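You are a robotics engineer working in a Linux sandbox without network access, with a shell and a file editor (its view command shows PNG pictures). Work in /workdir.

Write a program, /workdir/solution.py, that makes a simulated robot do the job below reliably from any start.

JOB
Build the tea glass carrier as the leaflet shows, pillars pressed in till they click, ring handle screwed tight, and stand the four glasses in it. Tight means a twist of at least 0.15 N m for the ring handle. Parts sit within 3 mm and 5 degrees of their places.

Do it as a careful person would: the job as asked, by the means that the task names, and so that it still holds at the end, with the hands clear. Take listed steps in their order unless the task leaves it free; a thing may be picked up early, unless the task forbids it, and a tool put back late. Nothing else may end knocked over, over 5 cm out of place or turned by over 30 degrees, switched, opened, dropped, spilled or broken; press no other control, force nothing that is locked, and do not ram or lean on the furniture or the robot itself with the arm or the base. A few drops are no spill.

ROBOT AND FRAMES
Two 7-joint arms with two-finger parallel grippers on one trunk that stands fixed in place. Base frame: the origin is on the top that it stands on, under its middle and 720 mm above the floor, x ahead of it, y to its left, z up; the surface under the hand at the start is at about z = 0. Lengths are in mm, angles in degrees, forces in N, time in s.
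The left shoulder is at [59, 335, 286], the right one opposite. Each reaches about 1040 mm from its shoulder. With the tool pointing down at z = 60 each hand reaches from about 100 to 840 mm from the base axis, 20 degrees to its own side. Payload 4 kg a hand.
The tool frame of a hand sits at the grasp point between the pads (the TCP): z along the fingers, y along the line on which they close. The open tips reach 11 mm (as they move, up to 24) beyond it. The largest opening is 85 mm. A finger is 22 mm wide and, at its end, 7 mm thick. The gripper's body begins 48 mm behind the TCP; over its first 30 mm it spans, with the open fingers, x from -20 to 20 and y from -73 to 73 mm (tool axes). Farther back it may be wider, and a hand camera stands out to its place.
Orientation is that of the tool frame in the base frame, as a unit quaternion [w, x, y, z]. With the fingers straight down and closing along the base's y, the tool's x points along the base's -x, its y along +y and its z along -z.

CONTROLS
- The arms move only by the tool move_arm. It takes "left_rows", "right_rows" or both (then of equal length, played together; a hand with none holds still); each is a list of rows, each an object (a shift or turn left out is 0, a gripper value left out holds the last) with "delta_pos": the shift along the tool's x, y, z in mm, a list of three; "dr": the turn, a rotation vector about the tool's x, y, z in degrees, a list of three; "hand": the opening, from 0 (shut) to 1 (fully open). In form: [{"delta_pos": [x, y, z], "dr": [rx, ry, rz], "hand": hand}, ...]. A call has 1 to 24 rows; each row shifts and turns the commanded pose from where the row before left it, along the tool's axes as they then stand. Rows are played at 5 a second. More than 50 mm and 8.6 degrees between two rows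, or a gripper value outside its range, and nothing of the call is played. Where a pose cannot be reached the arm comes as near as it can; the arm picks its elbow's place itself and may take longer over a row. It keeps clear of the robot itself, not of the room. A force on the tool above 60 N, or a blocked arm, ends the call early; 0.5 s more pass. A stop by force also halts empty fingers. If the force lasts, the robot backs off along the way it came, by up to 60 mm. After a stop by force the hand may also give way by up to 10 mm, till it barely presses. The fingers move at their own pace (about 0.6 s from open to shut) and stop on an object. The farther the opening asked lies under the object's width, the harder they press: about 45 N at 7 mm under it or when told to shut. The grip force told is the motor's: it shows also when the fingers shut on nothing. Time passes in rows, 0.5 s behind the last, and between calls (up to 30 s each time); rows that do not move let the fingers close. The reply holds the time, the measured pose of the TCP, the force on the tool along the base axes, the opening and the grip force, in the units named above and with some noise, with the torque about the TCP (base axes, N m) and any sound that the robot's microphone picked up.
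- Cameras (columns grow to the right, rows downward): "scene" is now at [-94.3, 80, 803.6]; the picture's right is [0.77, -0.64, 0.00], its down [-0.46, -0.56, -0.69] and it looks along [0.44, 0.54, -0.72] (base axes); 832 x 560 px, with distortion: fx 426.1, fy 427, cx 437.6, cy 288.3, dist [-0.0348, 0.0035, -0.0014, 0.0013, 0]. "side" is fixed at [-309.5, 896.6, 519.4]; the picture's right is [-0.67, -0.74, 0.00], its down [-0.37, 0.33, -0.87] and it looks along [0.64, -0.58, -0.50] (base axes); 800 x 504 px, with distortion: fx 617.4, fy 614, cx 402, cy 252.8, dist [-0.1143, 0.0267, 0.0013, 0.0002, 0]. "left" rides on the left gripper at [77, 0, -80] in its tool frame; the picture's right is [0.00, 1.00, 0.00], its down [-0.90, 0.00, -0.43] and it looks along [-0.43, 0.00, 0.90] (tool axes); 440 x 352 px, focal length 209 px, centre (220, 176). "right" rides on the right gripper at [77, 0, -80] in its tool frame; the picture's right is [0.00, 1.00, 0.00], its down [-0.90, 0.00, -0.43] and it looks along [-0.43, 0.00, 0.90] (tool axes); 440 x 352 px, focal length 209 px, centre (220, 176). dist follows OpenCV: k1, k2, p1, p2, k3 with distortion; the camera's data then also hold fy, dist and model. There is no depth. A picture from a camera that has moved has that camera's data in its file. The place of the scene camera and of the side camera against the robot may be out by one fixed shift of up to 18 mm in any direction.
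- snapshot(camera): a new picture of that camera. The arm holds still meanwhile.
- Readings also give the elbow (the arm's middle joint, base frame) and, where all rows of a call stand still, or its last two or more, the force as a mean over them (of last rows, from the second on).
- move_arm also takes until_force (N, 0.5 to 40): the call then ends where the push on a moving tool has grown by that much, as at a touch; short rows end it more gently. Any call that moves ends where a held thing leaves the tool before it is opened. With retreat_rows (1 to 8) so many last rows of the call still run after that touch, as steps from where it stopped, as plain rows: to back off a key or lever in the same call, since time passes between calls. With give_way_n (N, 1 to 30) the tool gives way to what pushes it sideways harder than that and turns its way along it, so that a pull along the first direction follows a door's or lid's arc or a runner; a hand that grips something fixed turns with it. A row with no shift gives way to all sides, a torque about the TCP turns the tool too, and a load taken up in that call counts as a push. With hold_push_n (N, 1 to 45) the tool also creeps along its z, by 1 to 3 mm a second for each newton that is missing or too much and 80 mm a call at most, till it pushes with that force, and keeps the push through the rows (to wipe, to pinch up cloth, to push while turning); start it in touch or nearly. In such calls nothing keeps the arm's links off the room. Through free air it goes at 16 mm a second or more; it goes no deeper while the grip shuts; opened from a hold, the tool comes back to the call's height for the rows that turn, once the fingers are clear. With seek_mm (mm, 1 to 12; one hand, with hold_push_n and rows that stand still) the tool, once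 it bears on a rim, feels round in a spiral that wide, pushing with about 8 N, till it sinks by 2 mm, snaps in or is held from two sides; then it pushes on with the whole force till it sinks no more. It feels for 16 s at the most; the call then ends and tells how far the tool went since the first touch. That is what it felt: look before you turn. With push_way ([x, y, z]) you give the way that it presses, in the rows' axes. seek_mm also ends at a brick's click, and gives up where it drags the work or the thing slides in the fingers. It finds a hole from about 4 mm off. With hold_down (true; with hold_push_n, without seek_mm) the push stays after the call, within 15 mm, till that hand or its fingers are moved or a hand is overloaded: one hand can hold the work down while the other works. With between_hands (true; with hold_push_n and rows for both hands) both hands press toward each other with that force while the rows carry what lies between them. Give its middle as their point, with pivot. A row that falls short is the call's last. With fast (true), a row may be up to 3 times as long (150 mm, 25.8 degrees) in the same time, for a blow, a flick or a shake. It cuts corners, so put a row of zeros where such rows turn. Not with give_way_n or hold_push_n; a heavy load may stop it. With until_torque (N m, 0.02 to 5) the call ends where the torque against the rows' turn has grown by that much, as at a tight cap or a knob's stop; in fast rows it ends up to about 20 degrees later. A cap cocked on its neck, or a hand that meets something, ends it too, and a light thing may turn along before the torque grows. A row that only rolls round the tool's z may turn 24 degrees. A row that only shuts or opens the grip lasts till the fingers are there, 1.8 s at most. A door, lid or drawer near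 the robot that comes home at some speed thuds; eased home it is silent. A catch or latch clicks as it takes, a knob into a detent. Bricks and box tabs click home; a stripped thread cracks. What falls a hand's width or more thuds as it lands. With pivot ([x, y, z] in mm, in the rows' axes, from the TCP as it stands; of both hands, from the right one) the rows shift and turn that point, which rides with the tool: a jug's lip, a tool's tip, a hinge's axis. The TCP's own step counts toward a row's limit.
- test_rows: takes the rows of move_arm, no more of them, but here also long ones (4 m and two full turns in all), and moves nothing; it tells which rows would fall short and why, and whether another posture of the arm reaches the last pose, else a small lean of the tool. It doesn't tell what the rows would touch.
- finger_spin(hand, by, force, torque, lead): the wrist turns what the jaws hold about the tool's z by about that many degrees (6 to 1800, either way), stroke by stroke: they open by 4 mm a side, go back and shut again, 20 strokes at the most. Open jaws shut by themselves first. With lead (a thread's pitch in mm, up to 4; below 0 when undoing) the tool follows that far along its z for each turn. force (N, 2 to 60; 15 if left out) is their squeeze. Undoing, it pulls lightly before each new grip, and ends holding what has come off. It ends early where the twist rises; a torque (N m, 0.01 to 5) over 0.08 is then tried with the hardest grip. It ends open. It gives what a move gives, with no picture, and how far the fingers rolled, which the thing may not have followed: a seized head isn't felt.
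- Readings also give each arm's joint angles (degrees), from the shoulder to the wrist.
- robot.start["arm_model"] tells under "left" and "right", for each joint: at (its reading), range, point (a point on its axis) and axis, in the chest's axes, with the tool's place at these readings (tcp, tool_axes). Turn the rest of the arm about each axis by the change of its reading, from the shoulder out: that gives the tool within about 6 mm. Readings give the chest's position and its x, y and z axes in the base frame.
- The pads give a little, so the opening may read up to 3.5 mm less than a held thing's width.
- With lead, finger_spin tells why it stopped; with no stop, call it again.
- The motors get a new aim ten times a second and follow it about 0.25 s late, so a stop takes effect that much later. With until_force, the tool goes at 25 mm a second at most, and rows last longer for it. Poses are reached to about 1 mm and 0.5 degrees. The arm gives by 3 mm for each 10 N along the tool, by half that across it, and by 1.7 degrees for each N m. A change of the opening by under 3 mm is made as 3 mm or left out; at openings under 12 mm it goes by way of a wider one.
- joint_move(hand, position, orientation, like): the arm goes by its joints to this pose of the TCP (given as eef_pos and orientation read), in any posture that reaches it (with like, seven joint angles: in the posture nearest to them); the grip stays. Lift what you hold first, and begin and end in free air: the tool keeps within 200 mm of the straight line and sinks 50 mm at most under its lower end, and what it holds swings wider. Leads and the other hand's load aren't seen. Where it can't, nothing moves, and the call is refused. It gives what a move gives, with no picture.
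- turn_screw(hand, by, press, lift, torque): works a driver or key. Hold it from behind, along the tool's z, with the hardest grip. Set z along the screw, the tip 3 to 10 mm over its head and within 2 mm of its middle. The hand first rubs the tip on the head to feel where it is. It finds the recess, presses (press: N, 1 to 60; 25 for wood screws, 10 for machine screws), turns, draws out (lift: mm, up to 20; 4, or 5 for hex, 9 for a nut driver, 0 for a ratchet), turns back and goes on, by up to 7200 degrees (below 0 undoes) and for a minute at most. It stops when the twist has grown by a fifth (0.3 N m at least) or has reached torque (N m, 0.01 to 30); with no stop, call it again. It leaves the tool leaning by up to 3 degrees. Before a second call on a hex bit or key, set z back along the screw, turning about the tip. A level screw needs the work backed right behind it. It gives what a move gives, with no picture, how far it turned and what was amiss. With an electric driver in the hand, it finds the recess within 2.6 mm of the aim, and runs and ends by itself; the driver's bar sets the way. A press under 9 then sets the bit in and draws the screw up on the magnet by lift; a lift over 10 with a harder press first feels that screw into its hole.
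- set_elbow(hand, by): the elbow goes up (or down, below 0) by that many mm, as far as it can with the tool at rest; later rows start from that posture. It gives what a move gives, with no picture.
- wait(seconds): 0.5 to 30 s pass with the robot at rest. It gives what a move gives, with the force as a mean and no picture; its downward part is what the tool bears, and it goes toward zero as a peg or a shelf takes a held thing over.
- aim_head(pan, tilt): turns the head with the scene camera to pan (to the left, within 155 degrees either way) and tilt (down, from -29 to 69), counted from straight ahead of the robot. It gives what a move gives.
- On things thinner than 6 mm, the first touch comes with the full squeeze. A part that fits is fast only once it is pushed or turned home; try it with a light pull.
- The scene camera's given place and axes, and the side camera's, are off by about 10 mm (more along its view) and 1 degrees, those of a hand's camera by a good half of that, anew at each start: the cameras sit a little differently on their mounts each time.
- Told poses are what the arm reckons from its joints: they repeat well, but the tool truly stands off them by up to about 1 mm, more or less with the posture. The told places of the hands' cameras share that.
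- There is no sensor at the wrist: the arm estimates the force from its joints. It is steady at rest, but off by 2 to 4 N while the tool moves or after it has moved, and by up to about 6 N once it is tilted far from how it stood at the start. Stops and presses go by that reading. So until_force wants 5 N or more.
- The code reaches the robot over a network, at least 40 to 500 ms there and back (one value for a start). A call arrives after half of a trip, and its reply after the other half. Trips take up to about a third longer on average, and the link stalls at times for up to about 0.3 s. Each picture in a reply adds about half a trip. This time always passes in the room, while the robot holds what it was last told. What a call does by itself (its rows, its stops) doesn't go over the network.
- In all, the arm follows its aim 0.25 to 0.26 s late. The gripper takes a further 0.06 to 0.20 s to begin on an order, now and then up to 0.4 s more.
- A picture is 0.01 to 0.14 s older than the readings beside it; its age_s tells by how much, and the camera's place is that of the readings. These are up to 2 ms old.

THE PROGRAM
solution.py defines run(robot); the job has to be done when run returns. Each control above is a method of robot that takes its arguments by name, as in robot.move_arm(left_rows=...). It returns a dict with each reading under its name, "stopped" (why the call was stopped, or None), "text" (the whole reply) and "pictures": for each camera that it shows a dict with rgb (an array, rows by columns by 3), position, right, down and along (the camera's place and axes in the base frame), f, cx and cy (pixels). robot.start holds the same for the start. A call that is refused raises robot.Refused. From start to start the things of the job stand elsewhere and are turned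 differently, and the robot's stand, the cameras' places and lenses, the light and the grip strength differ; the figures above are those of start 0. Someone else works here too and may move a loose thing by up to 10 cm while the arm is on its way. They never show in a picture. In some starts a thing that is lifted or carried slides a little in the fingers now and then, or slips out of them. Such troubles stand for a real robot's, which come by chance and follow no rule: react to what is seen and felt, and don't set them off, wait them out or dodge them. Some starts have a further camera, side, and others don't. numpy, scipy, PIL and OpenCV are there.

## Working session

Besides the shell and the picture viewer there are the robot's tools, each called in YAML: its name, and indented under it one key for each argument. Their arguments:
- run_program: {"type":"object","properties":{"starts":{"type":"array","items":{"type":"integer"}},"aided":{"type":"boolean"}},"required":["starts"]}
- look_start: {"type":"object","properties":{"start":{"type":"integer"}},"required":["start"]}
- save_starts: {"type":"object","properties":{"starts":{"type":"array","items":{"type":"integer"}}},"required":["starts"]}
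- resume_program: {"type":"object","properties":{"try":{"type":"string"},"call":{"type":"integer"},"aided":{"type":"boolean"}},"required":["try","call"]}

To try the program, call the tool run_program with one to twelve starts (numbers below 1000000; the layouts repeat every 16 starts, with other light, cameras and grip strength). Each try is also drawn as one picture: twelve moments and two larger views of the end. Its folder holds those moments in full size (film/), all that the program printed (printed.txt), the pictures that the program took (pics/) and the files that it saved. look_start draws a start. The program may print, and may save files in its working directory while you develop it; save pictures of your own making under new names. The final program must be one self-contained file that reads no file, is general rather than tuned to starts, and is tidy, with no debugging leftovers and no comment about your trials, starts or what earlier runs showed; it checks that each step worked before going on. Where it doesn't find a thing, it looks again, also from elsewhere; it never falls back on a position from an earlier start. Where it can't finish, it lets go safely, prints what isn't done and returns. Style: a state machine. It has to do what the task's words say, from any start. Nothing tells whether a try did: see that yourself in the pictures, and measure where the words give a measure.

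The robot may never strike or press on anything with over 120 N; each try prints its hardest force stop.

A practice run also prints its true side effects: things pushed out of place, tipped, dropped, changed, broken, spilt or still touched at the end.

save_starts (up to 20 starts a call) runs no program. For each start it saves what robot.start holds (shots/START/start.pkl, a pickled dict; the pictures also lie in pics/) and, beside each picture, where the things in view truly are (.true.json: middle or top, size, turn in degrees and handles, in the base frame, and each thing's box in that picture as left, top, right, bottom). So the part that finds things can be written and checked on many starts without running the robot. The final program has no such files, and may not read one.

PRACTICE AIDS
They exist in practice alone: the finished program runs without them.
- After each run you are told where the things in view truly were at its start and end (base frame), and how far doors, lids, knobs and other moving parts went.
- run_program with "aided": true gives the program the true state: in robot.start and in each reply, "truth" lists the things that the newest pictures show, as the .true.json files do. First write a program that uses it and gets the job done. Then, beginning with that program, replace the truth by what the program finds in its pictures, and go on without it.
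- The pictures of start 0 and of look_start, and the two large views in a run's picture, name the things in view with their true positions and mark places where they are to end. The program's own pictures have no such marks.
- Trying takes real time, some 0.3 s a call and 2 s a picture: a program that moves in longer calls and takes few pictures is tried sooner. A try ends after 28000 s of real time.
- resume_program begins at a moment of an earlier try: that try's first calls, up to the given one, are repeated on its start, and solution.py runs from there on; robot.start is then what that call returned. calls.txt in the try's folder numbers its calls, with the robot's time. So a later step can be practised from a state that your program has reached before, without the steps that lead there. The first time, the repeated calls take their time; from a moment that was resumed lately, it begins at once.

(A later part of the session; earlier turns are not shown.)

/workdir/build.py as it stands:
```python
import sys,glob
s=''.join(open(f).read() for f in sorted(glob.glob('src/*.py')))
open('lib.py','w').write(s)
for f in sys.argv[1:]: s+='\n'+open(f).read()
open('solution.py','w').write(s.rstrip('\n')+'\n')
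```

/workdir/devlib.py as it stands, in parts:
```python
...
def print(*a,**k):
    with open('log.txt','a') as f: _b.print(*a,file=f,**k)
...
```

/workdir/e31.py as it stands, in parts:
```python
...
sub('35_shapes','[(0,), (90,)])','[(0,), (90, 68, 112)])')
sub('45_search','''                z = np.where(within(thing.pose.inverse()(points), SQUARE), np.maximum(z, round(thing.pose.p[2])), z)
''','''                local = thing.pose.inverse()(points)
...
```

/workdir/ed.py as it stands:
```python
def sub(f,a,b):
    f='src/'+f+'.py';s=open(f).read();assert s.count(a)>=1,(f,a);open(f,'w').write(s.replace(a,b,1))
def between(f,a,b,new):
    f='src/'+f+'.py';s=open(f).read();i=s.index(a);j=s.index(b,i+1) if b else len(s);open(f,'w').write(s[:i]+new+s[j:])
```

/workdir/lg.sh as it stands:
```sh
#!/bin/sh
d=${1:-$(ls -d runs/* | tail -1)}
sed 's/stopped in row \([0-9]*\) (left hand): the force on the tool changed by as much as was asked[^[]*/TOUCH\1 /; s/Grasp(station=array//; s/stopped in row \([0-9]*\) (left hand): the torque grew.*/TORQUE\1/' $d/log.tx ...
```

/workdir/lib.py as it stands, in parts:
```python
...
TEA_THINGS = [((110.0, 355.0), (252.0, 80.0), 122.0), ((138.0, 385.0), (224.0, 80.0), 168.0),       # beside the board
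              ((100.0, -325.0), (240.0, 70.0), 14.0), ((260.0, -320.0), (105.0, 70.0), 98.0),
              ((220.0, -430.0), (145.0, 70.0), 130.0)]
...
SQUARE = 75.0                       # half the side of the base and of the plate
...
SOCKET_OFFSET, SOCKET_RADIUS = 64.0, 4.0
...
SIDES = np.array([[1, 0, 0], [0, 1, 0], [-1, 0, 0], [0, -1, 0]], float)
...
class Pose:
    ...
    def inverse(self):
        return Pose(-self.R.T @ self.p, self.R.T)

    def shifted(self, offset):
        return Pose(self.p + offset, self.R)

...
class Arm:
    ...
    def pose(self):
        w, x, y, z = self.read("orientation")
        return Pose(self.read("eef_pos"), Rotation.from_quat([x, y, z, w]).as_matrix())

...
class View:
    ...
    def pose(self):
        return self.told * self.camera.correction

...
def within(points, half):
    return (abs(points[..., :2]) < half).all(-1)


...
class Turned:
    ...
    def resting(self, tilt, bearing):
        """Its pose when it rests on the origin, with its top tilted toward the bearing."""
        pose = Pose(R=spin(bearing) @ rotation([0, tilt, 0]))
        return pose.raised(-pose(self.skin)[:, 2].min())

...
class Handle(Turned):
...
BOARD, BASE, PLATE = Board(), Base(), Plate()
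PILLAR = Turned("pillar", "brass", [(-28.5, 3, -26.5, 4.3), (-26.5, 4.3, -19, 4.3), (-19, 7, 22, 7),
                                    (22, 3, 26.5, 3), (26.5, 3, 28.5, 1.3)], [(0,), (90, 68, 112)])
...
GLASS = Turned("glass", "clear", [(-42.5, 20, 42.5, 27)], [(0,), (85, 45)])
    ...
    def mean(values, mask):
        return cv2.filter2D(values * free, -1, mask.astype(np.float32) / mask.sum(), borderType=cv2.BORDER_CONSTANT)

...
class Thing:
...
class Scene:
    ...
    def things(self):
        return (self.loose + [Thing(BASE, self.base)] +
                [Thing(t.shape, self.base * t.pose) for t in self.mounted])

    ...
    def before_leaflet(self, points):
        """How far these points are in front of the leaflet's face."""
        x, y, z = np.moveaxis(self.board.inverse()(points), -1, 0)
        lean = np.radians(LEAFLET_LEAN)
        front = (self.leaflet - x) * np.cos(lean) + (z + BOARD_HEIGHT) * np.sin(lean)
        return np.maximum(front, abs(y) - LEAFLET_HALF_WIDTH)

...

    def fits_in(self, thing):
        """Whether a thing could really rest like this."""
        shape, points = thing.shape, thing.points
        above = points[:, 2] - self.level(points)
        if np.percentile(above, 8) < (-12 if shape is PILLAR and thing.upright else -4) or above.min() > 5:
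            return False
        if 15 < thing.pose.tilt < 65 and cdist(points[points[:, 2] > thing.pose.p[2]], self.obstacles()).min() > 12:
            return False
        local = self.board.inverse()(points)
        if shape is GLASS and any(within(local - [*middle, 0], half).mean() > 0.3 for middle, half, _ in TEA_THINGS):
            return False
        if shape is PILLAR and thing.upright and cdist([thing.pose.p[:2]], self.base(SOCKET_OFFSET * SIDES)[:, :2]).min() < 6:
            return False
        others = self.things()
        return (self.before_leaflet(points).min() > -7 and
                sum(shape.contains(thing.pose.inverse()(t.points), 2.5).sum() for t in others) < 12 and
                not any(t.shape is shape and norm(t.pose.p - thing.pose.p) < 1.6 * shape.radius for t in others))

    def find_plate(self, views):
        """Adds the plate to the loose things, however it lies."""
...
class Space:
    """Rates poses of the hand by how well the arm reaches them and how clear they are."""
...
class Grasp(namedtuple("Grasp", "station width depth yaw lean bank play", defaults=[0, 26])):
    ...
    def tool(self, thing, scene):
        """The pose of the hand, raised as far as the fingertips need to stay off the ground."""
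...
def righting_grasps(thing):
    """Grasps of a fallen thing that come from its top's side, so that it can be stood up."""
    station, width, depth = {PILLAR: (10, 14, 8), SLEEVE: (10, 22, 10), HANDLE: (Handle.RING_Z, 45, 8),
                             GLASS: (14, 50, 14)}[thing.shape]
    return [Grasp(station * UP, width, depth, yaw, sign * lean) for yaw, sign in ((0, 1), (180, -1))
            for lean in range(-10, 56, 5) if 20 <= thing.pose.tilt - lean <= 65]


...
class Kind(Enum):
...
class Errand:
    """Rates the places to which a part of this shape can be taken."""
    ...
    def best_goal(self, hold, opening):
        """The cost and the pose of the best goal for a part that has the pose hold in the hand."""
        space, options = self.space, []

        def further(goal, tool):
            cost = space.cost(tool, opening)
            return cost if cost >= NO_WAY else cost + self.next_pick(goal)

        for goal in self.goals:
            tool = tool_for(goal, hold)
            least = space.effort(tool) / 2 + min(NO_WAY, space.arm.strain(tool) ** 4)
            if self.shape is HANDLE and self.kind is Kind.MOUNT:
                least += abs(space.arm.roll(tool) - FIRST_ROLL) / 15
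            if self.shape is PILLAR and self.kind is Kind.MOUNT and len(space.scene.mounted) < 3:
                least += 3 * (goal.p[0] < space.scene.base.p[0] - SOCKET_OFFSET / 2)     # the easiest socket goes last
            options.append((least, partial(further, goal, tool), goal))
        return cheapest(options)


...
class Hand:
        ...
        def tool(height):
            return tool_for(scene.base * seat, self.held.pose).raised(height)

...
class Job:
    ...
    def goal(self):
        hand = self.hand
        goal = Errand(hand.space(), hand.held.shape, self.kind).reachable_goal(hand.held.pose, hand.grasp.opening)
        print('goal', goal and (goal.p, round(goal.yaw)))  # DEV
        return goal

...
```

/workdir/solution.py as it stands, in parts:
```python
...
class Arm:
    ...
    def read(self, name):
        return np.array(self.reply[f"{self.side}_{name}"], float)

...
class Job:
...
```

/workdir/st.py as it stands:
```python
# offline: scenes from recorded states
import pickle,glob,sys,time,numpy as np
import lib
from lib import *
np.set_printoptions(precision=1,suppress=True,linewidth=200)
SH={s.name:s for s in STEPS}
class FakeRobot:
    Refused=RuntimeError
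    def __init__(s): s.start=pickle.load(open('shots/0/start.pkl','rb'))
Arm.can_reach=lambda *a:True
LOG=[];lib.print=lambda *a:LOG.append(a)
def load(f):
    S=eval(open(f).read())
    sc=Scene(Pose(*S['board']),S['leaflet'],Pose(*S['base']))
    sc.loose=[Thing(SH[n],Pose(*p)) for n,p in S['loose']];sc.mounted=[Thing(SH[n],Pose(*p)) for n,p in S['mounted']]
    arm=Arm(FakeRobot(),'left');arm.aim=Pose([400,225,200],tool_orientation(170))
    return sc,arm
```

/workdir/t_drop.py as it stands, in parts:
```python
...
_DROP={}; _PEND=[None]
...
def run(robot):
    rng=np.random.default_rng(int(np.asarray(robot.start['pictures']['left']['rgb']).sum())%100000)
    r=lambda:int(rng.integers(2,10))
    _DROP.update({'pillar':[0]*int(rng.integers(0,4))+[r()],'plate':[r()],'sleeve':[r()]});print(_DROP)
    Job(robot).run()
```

```bash
cd /workdir && cat > e32.py <<'EOF'
from ed import *
between('45_search','''        local = self.board.inverse()(points)
        if shape is GLASS and any''','''        return (self.before_leaflet(points)''','''        others = self.things()
        if shape is GLASS and self.mimics_glass(thing):
            return False
        if shape is PILLAR and thing.upright and cdist([thing.pose.p[:2]], self.base(SOCKET_OFFSET * SIDES)[:, :2]).min() < 6:
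            return False
''')
sub('45_search','''    def fits_in(self, thing):''','''    def mimics_glass(self, thing):
        """Whether what was taken for a loose glass is one of the tea things, or a hole in the plate."""
        local = self.board.inverse()(thing.points)
        plates = [t.pose.inverse()(thing.pose.p) for t in self.things() if t.shape is PLATE]
        return (any(within(local - [*middle, 0], half).mean() > 0.3 for middle, half, _ in TEA_THINGS) or
                thing.upright and any(within(place, SQUARE) for place in plates))

    def fits_in(self, thing):''')
EOF
python3 e32.py && python3 build.py devlib.py t_drop.py && cat > o22.py <<'EOF'
from st import *
import os
seen=set()
for f in sorted(glob.glob('runs/0[12]*/state00.txt'),reverse=True):
    L=int(f.split('start')[1].split('/')[0])%16
    if L in seen: continue
    seen.add(L)
    sc,arm=load(f)
    sc.loose=[t for t in sc.loose if t.shape is not PILLAR]
    seats=sc.seats(PILLAR,360);out=[]
    for k in range(4):
        sc.mounted=[Thing(PILLAR,s) for j,s in enumerate(seats) if j!=k]
        th=Thing(PILLAR,PILLAR.resting(90,0).shifted([400,50,9]))
        e=Errand(Space(arm,sc,0),PILLAR,Kind.MOUNT)
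        c=min(e.best_goal(g.tool(th,sc).inverse()*th.pose,g.opening)[0] for g in righting_grasps(th) if abs(g.lean)>=45)
        out.append('(%d,%d) %.1f'%(*(sc.base(seats[k].p)-sc.base.p)[:2],c))
    print(L,sc.base.p,out)
EOF
python3 o22.py | sort -n
```

```text
0 [429.1 425.2  29. ] ['(63,0) 0.2', '(0,63) 0.9', '(-63,0) 0.2', '(0,-63) 0.1']
1 [429.4 225.   29. ] ['(64,0) 0.1', '(0,63) 2.0', '(-63,0) 0.2', '(0,-64) 0.1']
2 [429.3 225.5  29. ] ['(63,0) 0.1', '(0,63) 100.0', '(-63,0) 0.2', '(0,-63) 0.1']
3 [428.9 175.6  29. ] ['(64,0) 0.1', '(0,63) 100.0', '(-63,0) 0.2', '(0,-64) 0.1']
4 [428.5 224.7  29. ] ['(63,0) 0.1', '(0,63) 0.6', '(-63,0) 0.2', '(0,-63) 0.1']
5 [429.1 225.4  29.1] ['(63,0) 0.1', '(0,63) 0.8', '(-63,0) 0.2', '(0,-64) 0.1']
6 [429.2 274.9  29. ] ['(63,0) 0.1', '(0,63) 2.3', '(-63,0) 0.2', '(0,-63) 0.1']
7 [429.3 224.4  29.1] ['(63,0) 0.1', '(0,63) 2.2', '(-63,0) 0.2', '(0,-63) 0.1']
8 [429.3 224.7  29.1] ['(63,0) 0.1', '(0,63) 1.7', '(-63,0) 0.2', '(0,-63) 0.1']
9 [428.3 225.7  29. ] ['(63,0) 0.1', '(0,63) 0.3', '(-63,0) 0.2', '(0,-63) 0.1']
10 [429.4 224.7  29.1] ['(63,0) 0.1', '(0,63) 100.0', '(-63,0) 0.2', '(0,-63) 0.1']
11 [377.9 175.   29.1] ['(63,0) 0.1', '(0,63) 0.1', '(-64,0) 0.2', '(0,-64) 0.1']
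12 [428.4 225.1  29. ] ['(63,0) 0.1', '(0,63) 3.4', '(-63,0) 0.2', '(0,-63) 0.1']
13 [378.4 174.5  29. ] ['(64,0) 0.1', '(0,63) 2.3', '(-63,0) 0.2', '(0,-63) 0.1']
14 [428.6 225.   29. ] ['(63,0) 0.1', '(0,63) 0.6', '(-63,0) 0.2', '(0,-63) 0.1']
15 [429.6 225.3  29. ] ['(63,0) 0.1', '(0,63) 3.2', '(-63,0) 0.2', '(0,-63) 0.1']
```

```bash
cd /workdir && cat > e33.py <<'EOF'
from ed import *
between('50_plan','''            if self.shape is PILLAR and self.kind is Kind.MOUNT and len''','''            options.append((least, partial(further, goal, tool), goal))''','''            if self.shape is PILLAR and self.kind is Kind.MOUNT:
                least += (leftmost - goal.p[1]) / SOCKET_OFFSET     # the cramped socket beside the glasses goes first
''')
sub('50_plan','''        space, options = self.space, []
''','''        space, options = self.space, []
        leftmost = max((goal.p[1] for goal in self.goals), default=0)
''')
EOF
python3 e33.py && sed -i "s/^_STOP=6/_STOP=6/" t_drop.py && python3 build.py devlib.py t_drop.py && python3 sim2.py 018_start6 | head -30
```

```text
runs/018_start64/state00.txt
   pilla MOUNT (216,307) c2.2 lean -20 bank 0 bite 10.5 -> (365,424) 0s
   ring  STAND (397,287) c3.4 lean 55 bank 0 bite 3.6 -> (440,257) 1s
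   glass STAND (551,560) c1.3 lean 10 bank 0 bite 11.0 -> (400,260) 0s
   glass STAND (107,594) c1.6 lean -45 bank 0 bite 11.0 -> (400,260) 0s
runs/018_start65/state00.txt
   ring  LAY (512,48) c3.6 lean 0 bank 7 bite 5.0 -> (391,59) 2s
   ring  STAND (391,59) c1.3 lean -40 bank 0 bite 4.6 -> (392,58) 1s
   glass MOUNT (182,397) c2.6 lean -20 bank 0 bite 11.0 -> (387,264) 0s
runs/018_start67/state00.txt
   sleev STAND (537,20) c2.7 lean -25 bank 0 bite 6.4 -> (347,41) 1s
   ring  LAY (410,0) c1.4 lean 0 bank 0 bite 10.0 -> (393,10) 2s
   ring  STAND (393,10) c1.0 lean -40 bank 0 bite 4.6 -> (394,8) 0s
   glass MOUNT (205,338) c2.1 lean -20 bank 0 bite 11.0 -> (388,135) 0s
   glass STAND (546,319) c1.1 lean 5 bank 0 bite 11.0 -> (448,11) 0s
```

```bash
cd /workdir && python3 - <<'EOF'
s=open('t_drop.py').read()
s=s.replace("_STOP=6","_STOP=12")
s=s[:s.index("    _DROP.update(")]+"    _DROP.update({'ring handle':[0]*int(rng.integers(0,3))+[int(rng.integers(1,6))],'glass':[0]*int(rng.integers(0,4))+[r()]});print(_DROP)\n    Job(robot).run()\n"
open('t_drop2.py','w').write(s)
EOF
python3 build.py devlib.py t_drop2.py; tail -5 solution.py
```

```text
def run(robot):
    rng=np.random.default_rng(int(np.asarray(robot.start['pictures']['left']['rgb']).sum())%100000)
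    r=lambda:int(rng.integers(2,10))
    _DROP.update({'ring handle':[0]*int(rng.integers(0,3))+[int(rng.integers(1,6))],'glass':[0]*int(rng.integers(0,4))+[r()]});print(_DROP)
    Job(robot).run()
```

run_program:
  starts: [88,89,90,92,93,94,95,107]
  aided: true

```text
start 88: the program ran to its end; ended at 1277 s after 883 calls; force stops 0; side effects: none; picture: runs/025_start88/film.png
truly, at the start (base frame, mm): teal hole plate middle [249.0, 225.0, 22.0], turned -90.0 degrees; red sleeve middle [472.0, 67.0, 34.0], turned -93.0 degrees; tea glass middle [210.0, 406.0, 52.0], turned -8.0 degrees; tea glass middle [291.0, 364.0, 52.0], turned -104.0 degrees; tea glass middle [382.0, 395.0, 52.0], turned -141.0 degrees; tea glass middle [499.0, 361.0, 52.0], turned -157.0 degrees; brass pillar middle [217.0, 107.0, 41.0], turned -90.0 degrees; brass pillar middle [217.0, 52.0, 41.0], turned -90.0 degrees; brass pillar middle [272.0, 107.0, 41.0], turned -90.0 degrees; brass pillar middle [272.0, 52.0, 41.0], turned -90.0 degrees; ring handle middle [421.0, 104.0, 18.0], turned 96.0 degrees; mug middle [383.0, 575.0, 124.0], turned -128.0 degrees; mug middle [314.0, 582.0, 124.0], turned -114.0 degrees; tea cup middle [473.0, 581.0, 116.0], turned -97.0 degrees; tea cup middle [547.0, 573.0, 116.0], turned -92.0 degrees; serving tray middle [450.0, 650.0, 100.0], turned -90.0 degrees
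truly, at the end (base frame, mm): teal hole plate middle [430.0, 225.0, 74.0], turned -90.0 degrees; red sleeve middle [430.0, 225.0, 102.0], turned -81.0 degrees; tea glass middle [471.0, 266.0, 72.0], turned 21.0 degrees; tea glass middle [470.0, 185.0, 72.0], turned -135.0 degrees; tea glass middle [389.0, 265.0, 72.0], turned -163.0 degrees; tea glass middle [389.0, 184.0, 72.0], turned 157.0 degrees; brass pillar middle [430.0, 160.0, 49.0], turned -53.0 degrees; brass pillar middle [431.0, 288.0, 49.0], turned 0.0 degrees; brass pillar middle [366.0, 225.0, 49.0], turned -90.0 degrees; brass pillar middle [494.0, 224.0, 49.0], turned -45.0 degrees; ring handle middle [430.0, 224.0, 157.0], turned -112.0 degrees; carrier base middle [430.0, 224.0, 73.0], turned -90.0 degrees; pale parts board middle [343.0, 225.0, 11.0], turned -90.0 degrees; glass carrier leaflet middle [665.0, 225.0, 133.0], turned -90.0 degrees; tea bag middle [382.0, -325.0, 4.0], turned 24.0 degrees; saucer middle [275.0, -270.0, 9.0], turned -90.0 degrees

start 89: the program ran to its end; ended at 1398 s after 1070 calls; force stops 0; side effects: none; picture: runs/025_start89/film.png
truly, at the start (base frame, mm): teal hole plate middle [249.0, 225.0, 22.0], turned -90.0 degrees; red sleeve middle [458.0, 107.0, 34.0], turned -41.0 degrees; tea glass middle [189.0, 365.0, 52.0], turned -70.0 degrees; tea glass middle [290.0, 358.0, 52.0], turned -179.0 degrees; tea glass middle [384.0, 380.0, 52.0], turned -90.0 degrees; tea glass middle [508.0, 390.0, 52.0], turned -79.0 degrees; brass pillar middle [217.0, 107.0, 41.0], turned -90.0 degrees; brass pillar middle [217.0, 52.0, 41.0], turned -90.0 degrees; brass pillar middle [272.0, 107.0, 41.0], turned -90.0 degrees; brass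 pillar middle [272.0, 52.0, 41.0], turned -90.0 degrees; ring handle middle [511.0, 7.0, 10.0], turned -45.0 degrees; mug middle [383.0, 575.0, 124.0], turned -128.0 degrees; mug middle [314.0, 582.0, 124.0], turned -114.0 degrees; tea cup middle [473.0, 581.0, 116.0], turned -97.0 degrees; serving tray middle [450.0, 650.0, 100.0], turned -90.0 degrees; tea cup middle [547.0, 573.0, 116.0], turned -92.0 degrees
truly, at the end (base frame, mm): teal hole plate middle [429.0, 224.0, 74.0], turned -90.0 degrees; red sleeve middle [429.0, 224.0, 102.0], turned -28.0 degrees; tea glass middle [470.0, 264.0, 72.0], turned -87.0 degrees; tea glass middle [388.0, 184.0, 72.0], turned -21.0 degrees; tea glass middle [468.0, 183.0, 72.0], turned -109.0 degrees; tea glass middle [388.0, 264.0, 72.0], turned -79.0 degrees; brass pillar middle [429.0, 160.0, 49.0], turned -46.0 degrees; brass pillar middle [430.0, 288.0, 49.0], turned -16.0 degrees; brass pillar middle [365.0, 225.0, 49.0], turned -90.0 degrees; brass pillar middle [493.0, 224.0, 49.0], turned -46.0 degrees; ring handle middle [429.0, 224.0, 157.0], turned -112.0 degrees; carrier base middle [429.0, 224.0, 73.0], turned -90.0 degrees; pale parts board middle [343.0, 225.0, 11.0], turned -90.0 degrees; glass carrier leaflet middle [665.0, 225.0, 133.0], turned -90.0 degrees; tea bag middle [382.0, -325.0, 4.0], turned 24.0 degrees; saucer middle [275.0, -270.0, 9.0], turned -90.0 degrees

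start 90: the program ran to its end; ended at 1573 s after 1054 calls; force stops 0; side effects: none; picture: runs/025_start90/film.png
truly, at the start (base frame, mm): teal hole plate middle [249.0, 225.0, 22.0], turned -90.0 degrees; red sleeve middle [500.0, 86.0, 34.0], turned -162.0 degrees; tea glass middle [125.0, 426.0, 23.0], turned 79.0 degrees; tea glass middle [299.0, 380.0, 52.0], turned -90.0 degrees; tea glass middle [403.0, 367.0, 52.0], turned -70.0 degrees; tea glass middle [480.0, 350.0, 52.0], turned 83.0 degrees; brass pillar middle [217.0, 107.0, 41.0], turned -90.0 degrees; brass pillar middle [217.0, 52.0, 41.0], turned -90.0 degrees; brass pillar middle [272.0, 107.0, 41.0], turned -90.0 degrees; brass pillar middle [272.0, 52.0, 41.0], turned -90.0 degrees; ring handle middle [401.0, 61.0, 18.0], turned 77.0 degrees; mug middle [383.0, 575.0, 124.0], turned -128.0 degrees; tea cup middle [473.0, 581.0, 116.0], turned -97.0 degrees; mug middle [314.0, 582.0, 124.0], turned -114.0 degrees; tea cup middle [547.0, 573.0, 116.0], turned -92.0 degrees; serving tray middle [450.0, 650.0, 100.0], turned -90.0 degrees
truly, at the end (base frame, mm): teal hole plate middle [427.0, 225.0, 74.0], turned -85.0 degrees; red sleeve middle [428.0, 226.0, 102.0], turned -137.0 degrees; tea glass middle [463.0, 268.0, 72.0], turned -40.0 degrees; tea glass middle [384.0, 262.0, 72.0], turned -179.0 degrees; tea glass middle [471.0, 188.0, 72.0], turned -80.0 degrees; tea glass middle [391.0, 181.0, 72.0], turned 41.0 degrees; brass pillar middle [364.0, 220.0, 49.0], turned -85.0 degrees; brass pillar middle [492.0, 230.0, 49.0], turned -42.0 degrees; brass pillar middle [433.0, 162.0, 49.0], turned -41.0 degrees; brass pillar middle [423.0, 289.0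, 49.0], turned 139.0 degrees; ring handle middle [428.0, 225.0, 157.0], turned -126.0 degrees; carrier base middle [428.0, 225.0, 73.0], turned -86.0 degrees; pale parts board middle [343.0, 225.0, 11.0], turned -90.0 degrees; glass carrier leaflet middle [662.0, 220.0, 133.0], turned -90.0 degrees; tea bag middle [382.0, -325.0, 4.0], turned 24.0 degrees; saucer middle [275.0, -270.0, 9.0], turned -90.0 degrees

start 92: the program ran to its end; ended at 1317 s after 900 calls; force stops 0; side effects: none; picture: runs/025_start92/film.png
truly, at the start (base frame, mm): teal hole plate middle [249.0, 225.0, 22.0], turned -90.0 degrees; red sleeve middle [494.0, 94.0, 34.0], turned -4.0 degrees; tea glass middle [211.0, 393.0, 52.0], turned 101.0 degrees; tea glass middle [312.0, 362.0, 52.0], turned -84.0 degrees; tea glass middle [396.0, 403.0, 52.0], turned 17.0 degrees; tea glass middle [497.0, 344.0, 52.0], turned -170.0 degrees; brass pillar middle [217.0, 107.0, 41.0], turned -90.0 degrees; brass pillar middle [217.0, 52.0, 41.0], turned -90.0 degrees; brass pillar middle [272.0, 107.0, 41.0], turned -90.0 degrees; brass pillar middle [272.0, 52.0, 41.0], turned -90.0 degrees; ring handle middle [397.0, 91.0, 18.0], turned 149.0 degrees; mug middle [383.0, 575.0, 124.0], turned -128.0 degrees; tea cup middle [473.0, 581.0, 116.0], turned -97.0 degrees; tea cup middle [547.0, 573.0, 116.0], turned -92.0 degrees; mug middle [314.0, 582.0, 124.0], turned -114.0 degrees; serving tray middle [450.0, 650.0, 100.0], turned -90.0 degrees
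truly, at the end (base frame, mm): teal hole plate middle [249.0, 225.0, 22.0], turned -90.0 degrees; red sleeve middle [494.0, 94.0, 34.0], turned -4.0 degrees; tea glass middle [211.0, 393.0, 52.0], turned 101.0 degrees; tea glass middle [312.0, 362.0, 52.0], turned -84.0 degrees; tea glass middle [396.0, 403.0, 52.0], turned 17.0 degrees; tea glass middle [497.0, 344.0, 52.0], turned -170.0 degrees; brass pillar middle [248.0, -24.0, 57.0], turned -120.0 degrees; brass pillar middle [203.0, 54.0, 59.0], turned -74.0 degrees; brass pillar middle [326.0, 21.0, 58.0], turned -179.0 degrees; brass pillar middle [281.0, 99.0, 60.0], turned -180.0 degrees; ring handle middle [310.0, -47.0, 9.0], turned 160.0 degrees; pale parts board middle [342.0, 225.0, 11.0], turned -90.0 degrees; carrier base middle [264.0, 37.0, 83.0], turned 165.0 degrees; tea bag middle [382.0, -325.0, 4.0], turned 24.0 degrees; saucer middle [275.0, -270.0, 9.0], turned -90.0 degrees; milk jug middle [480.0, -200.0, 50.0], turned 60.0 degrees

start 93: the program ran to its end; ended at 1617 s after 1218 calls; force stops 0; side effects: none; picture: runs/025_start93/film.png
truly, at the start (base frame, mm): teal hole plate middle [199.0, 175.0, 22.0], turned -90.0 degrees; red sleeve middle [456.0, -23.0, 34.0], turned -152.0 degrees; tea glass middle [164.0, 330.0, 52.0], turned -90.0 degrees; tea glass middle [249.0, 330.0, 52.0], turned -90.0 degrees; tea glass middle [334.0, 302.0, 52.0], turned -172.0 degrees; tea glass middle [433.0, 322.0, 52.0], turned 47.0 degrees; brass pillar middle [167.0, 57.0, 41.0], turned -90.0 degrees; brass pillar middle [167.0, 2.0, 41.0], turned -90.0 degrees; brass pillar middle [222.0, 57.0, 41.0], turned -90.0 degrees; brass pillar middle [222.0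, 2.0, 41.0], turned -90.0 degrees; ring handle middle [400.0, -20.0, 18.0], turned -85.0 degrees; mug middle [333.0, 525.0, 124.0], turned -128.0 degrees; tea cup middle [422.0, 531.0, 116.0], turned -97.0 degrees; mug middle [264.0, 532.0, 124.0], turned -114.0 degrees; tea cup middle [497.0, 524.0, 116.0], turned -92.0 degrees; serving tray middle [400.0, 600.0, 100.0], turned -90.0 degrees
truly, at the end (base frame, mm): teal hole plate middle [381.0, 175.0, 74.0], turned -87.0 degrees; red sleeve middle [381.0, 175.0, 102.0], turned -135.0 degrees; tea glass middle [420.0, 217.0, 72.0], turned -57.0 degrees; tea glass middle [424.0, 136.0, 72.0], turned -117.0 degrees; tea glass middle [344.0, 133.0, 72.0], turned 167.0 degrees; tea glass middle [339.0, 213.0, 72.0], turned 80.0 degrees; brass pillar middle [444.0, 177.0, 49.0], turned -75.0 degrees; brass pillar middle [378.0, 239.0, 49.0], turned -38.0 degrees; brass pillar middle [383.0, 111.0, 49.0], turned -57.0 degrees; brass pillar middle [317.0, 172.0, 49.0], turned -88.0 degrees; ring handle middle [380.0, 175.0, 157.0], turned 46.0 degrees; carrier base middle [381.0, 175.0, 73.0], turned -88.0 degrees; pale parts board middle [294.0, 175.0, 11.0], turned -90.0 degrees; milk jug middle [430.0, -250.0, 50.0], turned 60.0 degrees; glass carrier leaflet middle [615.0, 175.0, 133.0], turned -90.0 degrees; tea bag middle [332.0, -375.0, 4.0], turned 24.0 degrees

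start 94: the program ran to its end; ended at 1532 s after 964 calls; force stops 0; side effects: none; picture: runs/025_start94/film.png
truly, at the start (base frame, mm): teal hole plate middle [249.0, 225.0, 22.0], turned -90.0 degrees; red sleeve middle [481.0, 23.0, 34.0], turned 160.0 degrees; tea glass middle [208.0, 344.0, 52.0], turned 3.0 degrees; tea glass middle [299.0, 380.0, 52.0], turned -90.0 degrees; tea glass middle [392.0, 359.0, 52.0], turned -61.0 degrees; tea glass middle [548.0, 378.0, 43.0], turned -100.0 degrees; brass pillar middle [217.0, 107.0, 41.0], turned -90.0 degrees; brass pillar middle [217.0, 52.0, 41.0], turned -90.0 degrees; brass pillar middle [272.0, 107.0, 41.0], turned -90.0 degrees; brass pillar middle [272.0, 52.0, 41.0], turned -90.0 degrees; ring handle middle [526.0, 60.0, 13.0], turned -76.0 degrees; mug middle [383.0, 575.0, 124.0], turned -128.0 degrees; tea cup middle [472.0, 581.0, 116.0], turned -97.0 degrees; mug middle [314.0, 582.0, 124.0], turned -114.0 degrees; tea cup middle [547.0, 574.0, 116.0], turned -92.0 degrees; serving tray middle [450.0, 650.0, 100.0], turned -90.0 degrees
truly, at the end (base frame, mm): teal hole plate middle [429.0, 225.0, 74.0], turned -90.0 degrees; red sleeve middle [429.0, 225.0, 102.0], turned 175.0 degrees; tea glass middle [469.0, 184.0, 72.0], turned -21.0 degrees; tea glass middle [470.0, 264.0, 72.0], turned -106.0 degrees; tea glass middle [391.0, 185.0, 72.0], turned -95.0 degrees; tea glass middle [389.0, 266.0, 72.0], turned -144.0 degrees; brass pillar middle [494.0, 224.0, 49.0], turned -60.0 degrees; brass pillar middle [430.0, 288.0, 49.0], turned -16.0 degrees; brass pillar middle [366.0, 225.0, 49.0], turned -91.0 degrees; brass pillar middle [429.0, 160.0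, 49.0], turned -45.0 degrees; ring handle middle [430.0, 224.0, 157.0], turned -112.0 degrees; carrier base middle [430.0, 224.0, 73.0], turned -90.0 degrees; pale parts board middle [343.0, 225.0, 11.0], turned -90.0 degrees; glass carrier leaflet middle [665.0, 225.0, 133.0], turned -90.0 degrees; tea bag middle [382.0, -325.0, 4.0], turned 24.0 degrees; saucer middle [275.0, -270.0, 9.0], turned -90.0 degrees

start 95: the program ran to its end; ended at 1896 s after 1362 calls; force stops 0; side effects: none; picture: runs/025_start95/film.png
truly, at the start (base frame, mm): teal hole plate middle [249.0, 225.0, 22.0], turned -90.0 degrees; red sleeve middle [499.0, 113.0, 34.0], turned 28.0 degrees; tea glass middle [130.0, 406.0, 23.0], turned 108.0 degrees; tea glass middle [299.0, 380.0, 52.0], turned -90.0 degrees; tea glass middle [420.0, 386.0, 52.0], turned -36.0 degrees; tea glass middle [506.0, 340.0, 52.0], turned 0.0 degrees; brass pillar middle [217.0, 107.0, 41.0], turned -90.0 degrees; brass pillar middle [217.0, 52.0, 41.0], turned -90.0 degrees; brass pillar middle [272.0, 107.0, 41.0], turned -90.0 degrees; brass pillar middle [272.0, 52.0, 41.0], turned -90.0 degrees; ring handle middle [484.0, 20.0, 13.0], turned -171.0 degrees; mug middle [383.0, 575.0, 124.0], turned -128.0 degrees; tea cup middle [472.0, 581.0, 116.0], turned -97.0 degrees; mug middle [314.0, 582.0, 124.0], turned -114.0 degrees; serving tray middle [450.0, 650.0, 100.0], turned -90.0 degrees; tea cup middle [547.0, 574.0, 116.0], turned -92.0 degrees
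truly, at the end (base frame, mm): teal hole plate middle [434.0, 223.0, 74.0], turned -87.0 degrees; red sleeve middle [434.0, 223.0, 102.0], turned 48.0 degrees; tea glass middle [475.0, 184.0, 72.0], turned 103.0 degrees; tea glass middle [471.0, 263.0, 72.0], turned 160.0 degrees; tea glass middle [391.0, 261.0, 72.0], turned -33.0 degrees; tea glass middle [395.0, 180.0, 72.0], turned -27.0 degrees; brass pillar middle [369.0, 221.0, 49.0], turned -12.0 degrees; brass pillar middle [436.0, 159.0, 49.0], turned 30.0 degrees; brass pillar middle [430.0, 287.0, 49.0], turned -73.0 degrees; brass pillar middle [497.0, 226.0, 49.0], turned -43.0 degrees; ring handle middle [433.0, 223.0, 157.0], turned 59.0 degrees; carrier base middle [433.0, 223.0, 73.0], turned -88.0 degrees; glass carrier leaflet middle [665.0, 225.0, 133.0], turned -90.0 degrees; pale parts board middle [344.0, 224.0, 11.0], turned -90.0 degrees; tea bag middle [382.0, -325.0, 4.0], turned 24.0 degrees; saucer middle [275.0, -270.0, 9.0], turned -90.0 degrees

start 107: the program ran to its end; ended at 1200 s after 914 calls; force stops 0; side effects: none; picture: runs/025_start107/film.png
truly, at the start (base frame, mm): teal hole plate middle [199.0, 175.0, 22.0], turned -90.0 degrees; red sleeve middle [371.0, 57.0, 34.0], turned -5.0 degrees; tea glass middle [164.0, 330.0, 52.0], turned -90.0 degrees; tea glass middle [249.0, 330.0, 52.0], turned -90.0 degrees; tea glass middle [341.0, 356.0, 52.0], turned 85.0 degrees; tea glass middle [500.0, 345.0, 43.0], turned -17.0 degrees; brass pillar middle [167.0, 57.0, 41.0], turned -90.0 degrees; brass pillar middle [167.0, 2.0, 41.0], turned -90.0 degrees; brass pillar middle [222.0, 57.0, 41.0], turned -90.0 degrees; brass pillar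 middle [222.0, 2.0, 41.0], turned -90.0 degrees; ring handle middle [454.0, -10.0, 18.0], turned 34.0 degrees; tea cup middle [423.0, 531.0, 116.0], turned -97.0 degrees; tea cup middle [497.0, 523.0, 116.0], turned -92.0 degrees; mug middle [333.0, 525.0, 124.0], turned -128.0 degrees; carrier base middle [379.0, 175.0, 73.0], turned -90.0 degrees; mug middle [264.0, 532.0, 124.0], turned -114.0 degrees
truly, at the end (base frame, mm): teal hole plate middle [384.0, 173.0, 74.0], turned -90.0 degrees; red sleeve middle [384.0, 173.0, 102.0], turned 9.0 degrees; tea glass middle [344.0, 133.0, 72.0], turned 150.0 degrees; tea glass middle [424.0, 133.0, 72.0], turned -120.0 degrees; tea glass middle [425.0, 214.0, 72.0], turned 130.0 degrees; tea glass middle [344.0, 212.0, 72.0], turned 11.0 degrees; brass pillar middle [447.0, 173.0, 49.0], turned -15.0 degrees; brass pillar middle [319.0, 173.0, 49.0], turned -15.0 degrees; brass pillar middle [383.0, 109.0, 49.0], turned -45.0 degrees; brass pillar middle [383.0, 237.0, 49.0], turned -15.0 degrees; ring handle middle [383.0, 173.0, 157.0], turned -150.0 degrees; carrier base middle [383.0, 173.0, 73.0], turned -90.0 degrees; glass carrier leaflet middle [615.0, 175.0, 133.0], turned -90.0 degrees; pale parts board middle [294.0, 174.0, 11.0], turned -90.0 degrees; milk jug middle [430.0, -250.0, 50.0], turned 60.0 degrees; tea bag middle [332.0, -375.0, 4.0], turned 24.0 degrees
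```

```bash
cd /workdir && grep -a -E "Setback|HEARD|UNW|DROPPED|Not done|is built" runs/025*/log.txt | cut -c10-190; ./lg.sh runs/025_start92 | awk '/DROPPED|Setback/&&!f{f=1} {a[NR]=$0} f==1{for(i=NR-30;i<NR;i++)print a[i];f=2} f==2' | head -90
```

```text
start107/log.txt:UNWIND [125.6  43.9  58.5 129.7  -1.3  17.2 -46.6]
start107/log.txt:UNWOUND [ 18.7  -2.2 -12.3  89.9  -0.2  92.2   1.6] [312.3 174.9 409. ]
start107/log.txt:DROPPED ring handle [348.    3.7  99.7]
start107/log.txt:Setback: dropped on purpose.
start107/log.txt:HEARD 901.8 : thud
start107/log.txt:DROPPED glass [510.8 345.7 288.4]
start107/log.txt:Setback: dropped on purpose.
start107/log.txt:UNWIND [ 126.6   15.7   62.6  129.1   30.6   48.3 -146.2]
start107/log.txt:UNWOUND [27.1 -1.9 -4.1 89.7 -0.2 92.4  1.2] [313.9 173.6 409.1]
start107/log.txt:The carrier is built and the four glasses stand in it.
start88/log.txt:Setback: the move was stopped (stopped in row 3 (left hand): the held thing left the tool; the commanded pose is now the measured one).
start88/log.txt:UNWIND [134.6 -40.8 116.6  91.   25.4  93.7  97.1]
start88/log.txt:UNWOUND [22.   0.7  2.9 87.2  0.2 92.1  1.2] [362.4 224.6 408.7]
start88/log.txt:DROPPED ring handle [369.5  59.2  65.2]
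start88/log.txt:Setback: dropped on purpose.
start88/log.txt:UNWIND [135.7 -39.7 119.4  91.   24.   92.9  98.8]
start88/log.txt:UNWOUND [24.6  0.5  5.7 87.4  0.  92.   1.1] [362.  225.  408.8]
start88/log.txt:HEARD 1020.1 : thud
start88/log.txt:DROPPED glass [384.8 334.5 285.9]
start88/log.txt:Setback: dropped on purpose.
start88/log.txt:The carrier is built and the four glasses stand in it.
start89/log.txt:HEARD 413.6 : thud
start89/log.txt:DROPPED ring handle [395.1  58.3 208.5]
start89/log.txt:Setback: dropped on purpose.
start89/log.txt:HEARD 673.6 : thud
start89/log.txt:DROPPED glass [291.5 356.3 301. ]
start89/log.txt:Setback: dropped on purpose.
start89/log.txt:UNWIND [ 49.9 -23.5 135.2 133.4 -19.5  49.5 100.2]
start89/log.txt:UNWOUND [42.9  0.3 24.4 87.5 -0.1 92.3  1.5] [363.  225.2 409.1]
start89/log.txt:Setback: the glass is not where it was.
start89/log.txt:The carrier is built and the four glasses stand in it.
start90/log.txt:DROPPED ring handle [367.9  60.1  60.3]
start90/log.txt:Setback: dropped on purpose.
start90/log.txt:HEARD 809.4 : thud
start90/log.txt:DROPPED glass [300.  381.9 286.3]
start90/log.txt:Setback: dropped on purpose.
start90/log.txt:UNWIND [ 62.1 -24.  142.1 134.9   9.3  50.6 102. ]
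start90/log.txt:UNWOUND [30.7  0.5 12.1 87.4 -0.1 92.1  1.5] [363.  225.6 408.8]
start90/log.txt:UNWIND [-136.7   36.7  -66.   134.2   20.9   51.3  173.6]
start90/log.txt:UNWOUND [ -3.    1.7 -22.5  86.3   0.6  92.2   0.5] [363.2 225.3 408.8]
start90/log.txt:Setback: the glass is not where it was.
start90/log.txt:The carrier is built and the four glasses stand in it.
start92/log.txt:Setback: the pillar does not go in.
start92/log.txt:Setback: the pillar does not go in.
start92/log.txt:Setback: the pillar met something on its way down.
start92/log.txt:Setback: the pillar met something on its way down.
start92/log.txt:Setback: the move was stopped (stopped in row 5 (left hand): the held thing left the tool; the commanded pose is now the measured one).
start92/log.txt:Setback: no pillar is in sight.
start92/log.txt:Setback: no pillar is in sight.
start92/log.txt:UNWIND [ 143.    14.3   94.4  137.8   33.1   21.3 -110.4]
start92/log.txt:UNWOUND [27.9  0.4  9.1 87.4 -0.1 91.9  1.5] [362.5 224.5 408.8]
start92/log.txt:Setback: no pillar is in sight.
start92/log.txt:UNWIND [ 39.7 -23.8 141.1 125.3 -19.9  68.1 142.6]
start92/log.txt:UNWOUND [41.9  0.2 23.2 87.7 -0.2 92.2  1.8] [362.1 224.5 409.1]
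start92/log.txt:Setback: no pillar is in sight.
start92/log.txt:Setback: no pillar is in sight.
start92/log.txt:Not done: 1 x pillar, 1 x plate, 1 x sleeve, 1 x ring handle, 4 x glass.
start93/log.txt:UNWIND [-146.    19.9  -95.   131.3   -9.7   61.3  114.3]
start93/log.txt:UNWOUND [ 11.1  -2.2 -19.3  89.8  -0.6  92.1   2. ] [311.6 174.5 409. ]
start93/log.txt:Setback: the pillar does not go in.
start93/log.txt:Setback: the pillar does not go in.
start93/log.txt:DROPPED ring handle [382.5 -19.7  85.2]
start93/log.txt:Setback: dropped on purpose.
start93/log.txt:Setback: the move was stopped (stopped in row 5 (left hand): the held thing left the tool; the commanded pose is now the measured one).
start93/log.txt:HEARD 1012.9 : thud
start93/log.txt:DROPPED glass [397.1 245.1 284.7]
start93/log.txt:Setback: dropped on purpose.
start93/log.txt:Setback: the move was stopped (stopped in row 5 (left hand): the held thing left the tool; the commanded pose is now the measured one).
start93/log.txt:UNWIND [ -67.6  -31.5 -159.4   94.6   18.    78.7  -99.8]
start93/log.txt:UNWOUND [  8.1  -1.9 -22.2  89.6  -0.6  92.1   1.7] [312.8 173.9 408.8]
start93/log.txt:The carrier is built and the four glasses stand in it.
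start94/log.txt:Setback: the move was stopped (stopped in row 3 (left hand): the held thing left the tool; the commanded pose is now the measured one).
start94/log.txt:DROPPED ring handle [383.6  46.4  99.5]
start94/log.txt:Setback: dropped on purpose.
start94/log.txt:UNWIND [135.4 -40.2 118.7  90.7  24.4  93.2  98.6]
start94/log.txt:UNWOUND [22.7  0.5  3.6 87.4  0.1 92.1  1.1] [361.2 225.  408.7]
start94/log.txt:HEARD 1247.0 : thud
start94/log.txt:DROPPED glass [555.6 376.7 257.5]
start94/log.txt:Setback: dropped on purpose.
start94/log.txt:The carrier is built and the four glasses stand in it.
start95/log.txt:Setback: the pillar does not go in.
start95/log.txt:Setback: the pillar does not go in.
start95/log.txt:Setback: the pillar does not show in its place.
start95/log.txt:DROPPED ring handle [350.2  33.5 182.4]
start95/log.txt:Setback: dropped on purpose.
start95/log.txt:HEARD 1033.4 : thud
start95/log.txt:DROPPED glass [301.  377.9 286.1]
start95/log.txt:Setback: dropped on purpose.
start95/log.txt:UNWIND [105.2  17.2 128.6 104.6  -3.4  87.  -95.1]
start95/log.txt:UNWOUND [13.   7.6  1.7 81.4 -0.2 91.   0.9] [422.7 255.  399.2]
start95/log.txt:UNWIND [-137.3  -30.  -112.1  138.5  -12.3   47.4 -173.6]
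start95/log.txt:UNWOUND [ -1.9   1.9 -21.6  86.1   0.7  92.3   0.1] [364.3 223.9 408.8]
start95/log.txt:UNWIND [-137.1  -30.1 -111.8  139.   -12.5   46.7 -173.4]
start95/log.txt:UNWOUND [  0.4   1.8 -19.2  86.1   0.5  92.2   0.3] [364.6 223.7 409.1]
start95/log.txt:Setback: the glass is not where it was.
start95/log.txt:UNWIND [ 170.1  -34.8  133.6  139.8   59.2   64.4 -147.4]
start95/log.txt:UNWOUND [23.9  0.9  4.8 86.9  0.1 92.1  0.6] [364.4 224.  408.6]
start95/log.txt:Setback: the glass is not where it was.
start95/log.txt:The carrier is built and the four glasses stand in it.
base [428.98 224.82  29.01] 0.25 sup 0.99 n 155
lower [-0.27  0.11  1.47] [-0.1  3.4  2.2] TOUCH4 []
press [493.  225.2  74.4] [-3.2  3.4 15.9] None [': snap']
== check 185.3
base [428.93 224.94  29.01] 0.33 sup 1.00 n 121
seated? pillar 1 [ 0.15 -0.27 -0.39] tilt 0.3 score 0.74
== fetch 187.9
refit pillar [219.98  52.18  49.5 ] d [-0.17 -0.98 -0.  ] tilt 0.0 sup 0.83 n 29 score 0.75
      v35 true-est [-3.  -0.2 -8.5] tilt 0/0.0
MOUNT cost 0.33523365654958137
plan MOUNT ([ 0.,  0., 12.]), width=14, depth=10.5, yaw=90, lean=0, bank=0, play=26)
refit pillar [217.05  49.29  49.49] d [-2.93 -2.89 -0.  ] tilt 0.0 sup 0.47 n 64 score 0.77
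      v36 true-est [-0.   2.7 -8.5] tilt 0/0.0
refit pillar [217.75  48.83  49.49] d [ 0.71 -0.46 -0.  ] tilt 0.0 sup 0.45 n 111 score 0.66
      v37 true-est [-0.8  3.2 -8.5] tilt 0/0.0
gripped 14.1 35.9 [ 0.   2.4 -0.8] [-0.05  0.37  0.31]
== mount 206.1
goal (array([429.31, 160.93,  48.5 ]), 30)
held pillar [ 0.48  0.   26.31] [ 0.1   0.01  0.03 -0.02  0.03  0.  ] 0.31 [ 0.55  0.23  3.1  -0.09 -2.05 -0.  ] 0.82 n 34 14.1
      v38 true-est [-1.8  3.3 -5.4] tilt 1/2.5 moved 3.6
base [428.61 225.11  29.01] 0.37 sup 1.00 n 79
held pillar [ 1.03  0.23 29.41] [ 0.08  0.09  0.05 -0.02 -0.1  -0.  ] 0.65 [-0.49  0.16  1.16  0.   -0.69  0.  ] 0.70 n 33 14.1
      v39 true-est [-2.1  2.7 -5.8] tilt 2/0.2 moved 0.2
base [428.68 225.07  29.02] 0.34 sup 1.00 n 138
lower [ 0.07 -0.39 14.4 ] [-0.3  2.3 -0.3] TOUCH2 []
eased [-0.13 -0.29 14.4 ]
lower [ 0.29 -0.54 13.6 ] [-1.7  2.4  0.5] TOUCH3 []
eased [ 0.39 -0.34 13.4 ]
lower [ 0.05  0.16 13.4 ] [0.1 3.1 1.3] TOUCH2 []
eased [ 0.55 -0.44 13.2 ]
Setback: the pillar does not go in.
== recover 231.4
held pillar [ 1.11  0.32 29.46] [-0.1  -0.   -0.04 -0.    0.05 -0.  ] 0.34 [-3.69  0.11 -0.76 -0.01 -8.56 -0.  ] 0.79 n 24 14.1
      v40 true-est [-1.1  2.  -4.7] tilt 9/8.4 moved 8.1
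base [428.79 224.97  29.02] 0.34 sup 1.00 n 84
goal (array([429.18, 160.97,  48.49]), 120)
== mount 234.5
goal (array([429.18, 160.97,  48.49]), 120)
held pillar [-2.66  0.34 28.65] [-0.07 -0.   -0.01 -0.01 -0.08 -0.  ] 0.85 [-0.43 -0.02  0.4  -0.01 -0.26 -0.  ] 0.83 n 24 14.1
      v41 true-est [-2.  -0.7 -5.3] tilt 0/0.1 moved 0.1
base [428.79 224.99  29.02] 0.31 sup 0.95 n 112
held pillar [-2.73  0.34 28.64] [ 0.06  0.03  0.03 -0.01 -0.09 -0.  ] 0.38 [ 1.42  0.12  1.   -0.04  4.13 -0.01] 0.80 n 30 14.1
      v42 true-est [-3.3 -1.7 -4.4] tilt 0/4.2 moved 3.8
base [428.8  225.1   29.02] 0.32 sup 0.94 n 212
held pillar [-1.24  0.47 29.65] [-0.08 -0.   -0.03  0.01  0.04  0.  ] 0.23 [ 1.92 -0.04 -0.19 -0.    5.38 -0.  ] 0.77 n 35 14.1
      v43 true-est [-4.7 -2.9 -5. ] tilt 5/5.3 moved 4.6
base [428.74 225.06  29.01] 0.32 sup 0.93 n 315
held pillar [ 0.68  0.42 29.45] [ 0.03 -0.02  0.01 -0.01 -0.01 -0.  ] 0.37 [-3.74 -0.02 -0.79 -0.02 -9.68 -0.  ] 0.83 n 24 14.1
      v44 true-est [-2.1 -1.3 -5.1] tilt 10/9.6 moved 8.7
base [428.7  225.07  29.01] 0.32 sup 0.93 n 420
held pillar [-3.06  0.4  28.66] [ 0.04  0.03  0.03 -0.01 -0.1  -0.  ] 0.50 [ 1.3   0.15  1.09 -0.06  3.48 -0.01] 0.71 n 31 14.1
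      v45 true-est [-1.3 -1.3 -5.8] tilt 0/0.2 moved 0.1
base [428.74 225.09  29.01] 0.32 sup 0.93 n 519
lower [0.39 0.3  6.45] [-0.1  2.6 -0.3] TOUCH4 []
eased [1.09 0.4  5.25]
lower [ 0.14 -2.18  5.35] [-0.2 -0.2 -0.6] TOUCH4 []
eased [ 0.24 -2.08  5.25]
lower [ 0.54 -1.13  5.55] [-0.6 -1.1 -1.3] TOUCH4 []
eased [ 0.54 -1.03  5.45]
Setback: the pillar does not go in.
== recover 266.5
held pillar [-3.02  0.44 28.69] [-0.02  0.01 -0.01  0.    0.01  0.  ] 0.04 [ 4.07 -0.05  2.03 -0.01  7.22 -0.  ] 0.42 n 33 14.4
      v46 true-est [-9.3 -6.9 -4. ] tilt 19/7.2 moved 8.1
base [432.59 223.72  29.01] 3.58 sup 0.04 n 112
base [397.66 219.78  29.  ] 4.87 sup 0.20 n 95
base [395.15 223.3   20.  ] 4.25 sup 0.15 n 97
== put_down 269.5
goal None
held pillar [ 1.01  0.36 30.68] [-0.05 -0.02 -0.01  0.01 -0.02  0.  ] 0.09 [-1.15  0.17  0.97 -0.05 -4.59 -0.  ] 0.60 n 30 14.1
      v47 true-est [-0.4  3.  -5.3] tilt 5/4.9 moved 3.6
held pillar [-0.14  0.53 31.65] [-0.12  0.   -0.02 -0.01 -0.07 -0.  ] 0.55 [-0.84  0.06  0.16 -0.04 -1.32 -0.01] 0.77 n 26 14.1
      v48 true-est [ 0.   2.3 -5.3] tilt 2/0.4 moved 0.2
lower [-1.24  0.43 18.55] [-1.1  3.3 -0.8] TOUCH3 []
Setback: the pillar met something on its way down.
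== recover 279.0
held pillar [-0.26  0.54 31.63] [0. 0. 0. 0. 0. 0.] 0.00 [ 0.89 -0.04  1.25 -0.02 -0.13 -0.  ] 0.21 n 29 15.3
      v49 true-est [-4.2  6.4 -6.6] tilt 20/0.1 moved 0.2
== put_down 281.9
goal None
held pillar [-0.14  0.53 31.65] [-0.03 -0.01 -0.01  0.   -0.01  0.  ] 0.14 [-0.29  0.03  2.01 -0.01 -6.42 -0.  ] 0.62 n 16 14.1
      v50 true-est [-1.1  3.6 -6.4] tilt 6/5.9 moved 3.9
held pillar [-0.43  0.57 33.66] [-0.01 -0.    0.    0.   -0.05  0.  ] 0.19 [-1.    0.    0.43 -0.   -1.88 -0.  ] 0.93 n 14 13.5
      v51 true-est [ 0.1  2.7 -6.7] tilt 1/2.2 moved 1.9
lower [-0.24  1.22 19.67] [ 1.   0.9 -3.2] TOUCH2 []
Setback: the pillar met something on its way down.
== recover 286.8
Setback: the move was stopped (stopped in row 5 (left hand): the held thing left the tool; the commanded pose is now the measured one).
== recover 289.6
== survey 294.7
board [341.59 224.58   9.  ] 0.3024076399048553 0.7711864406779662
```

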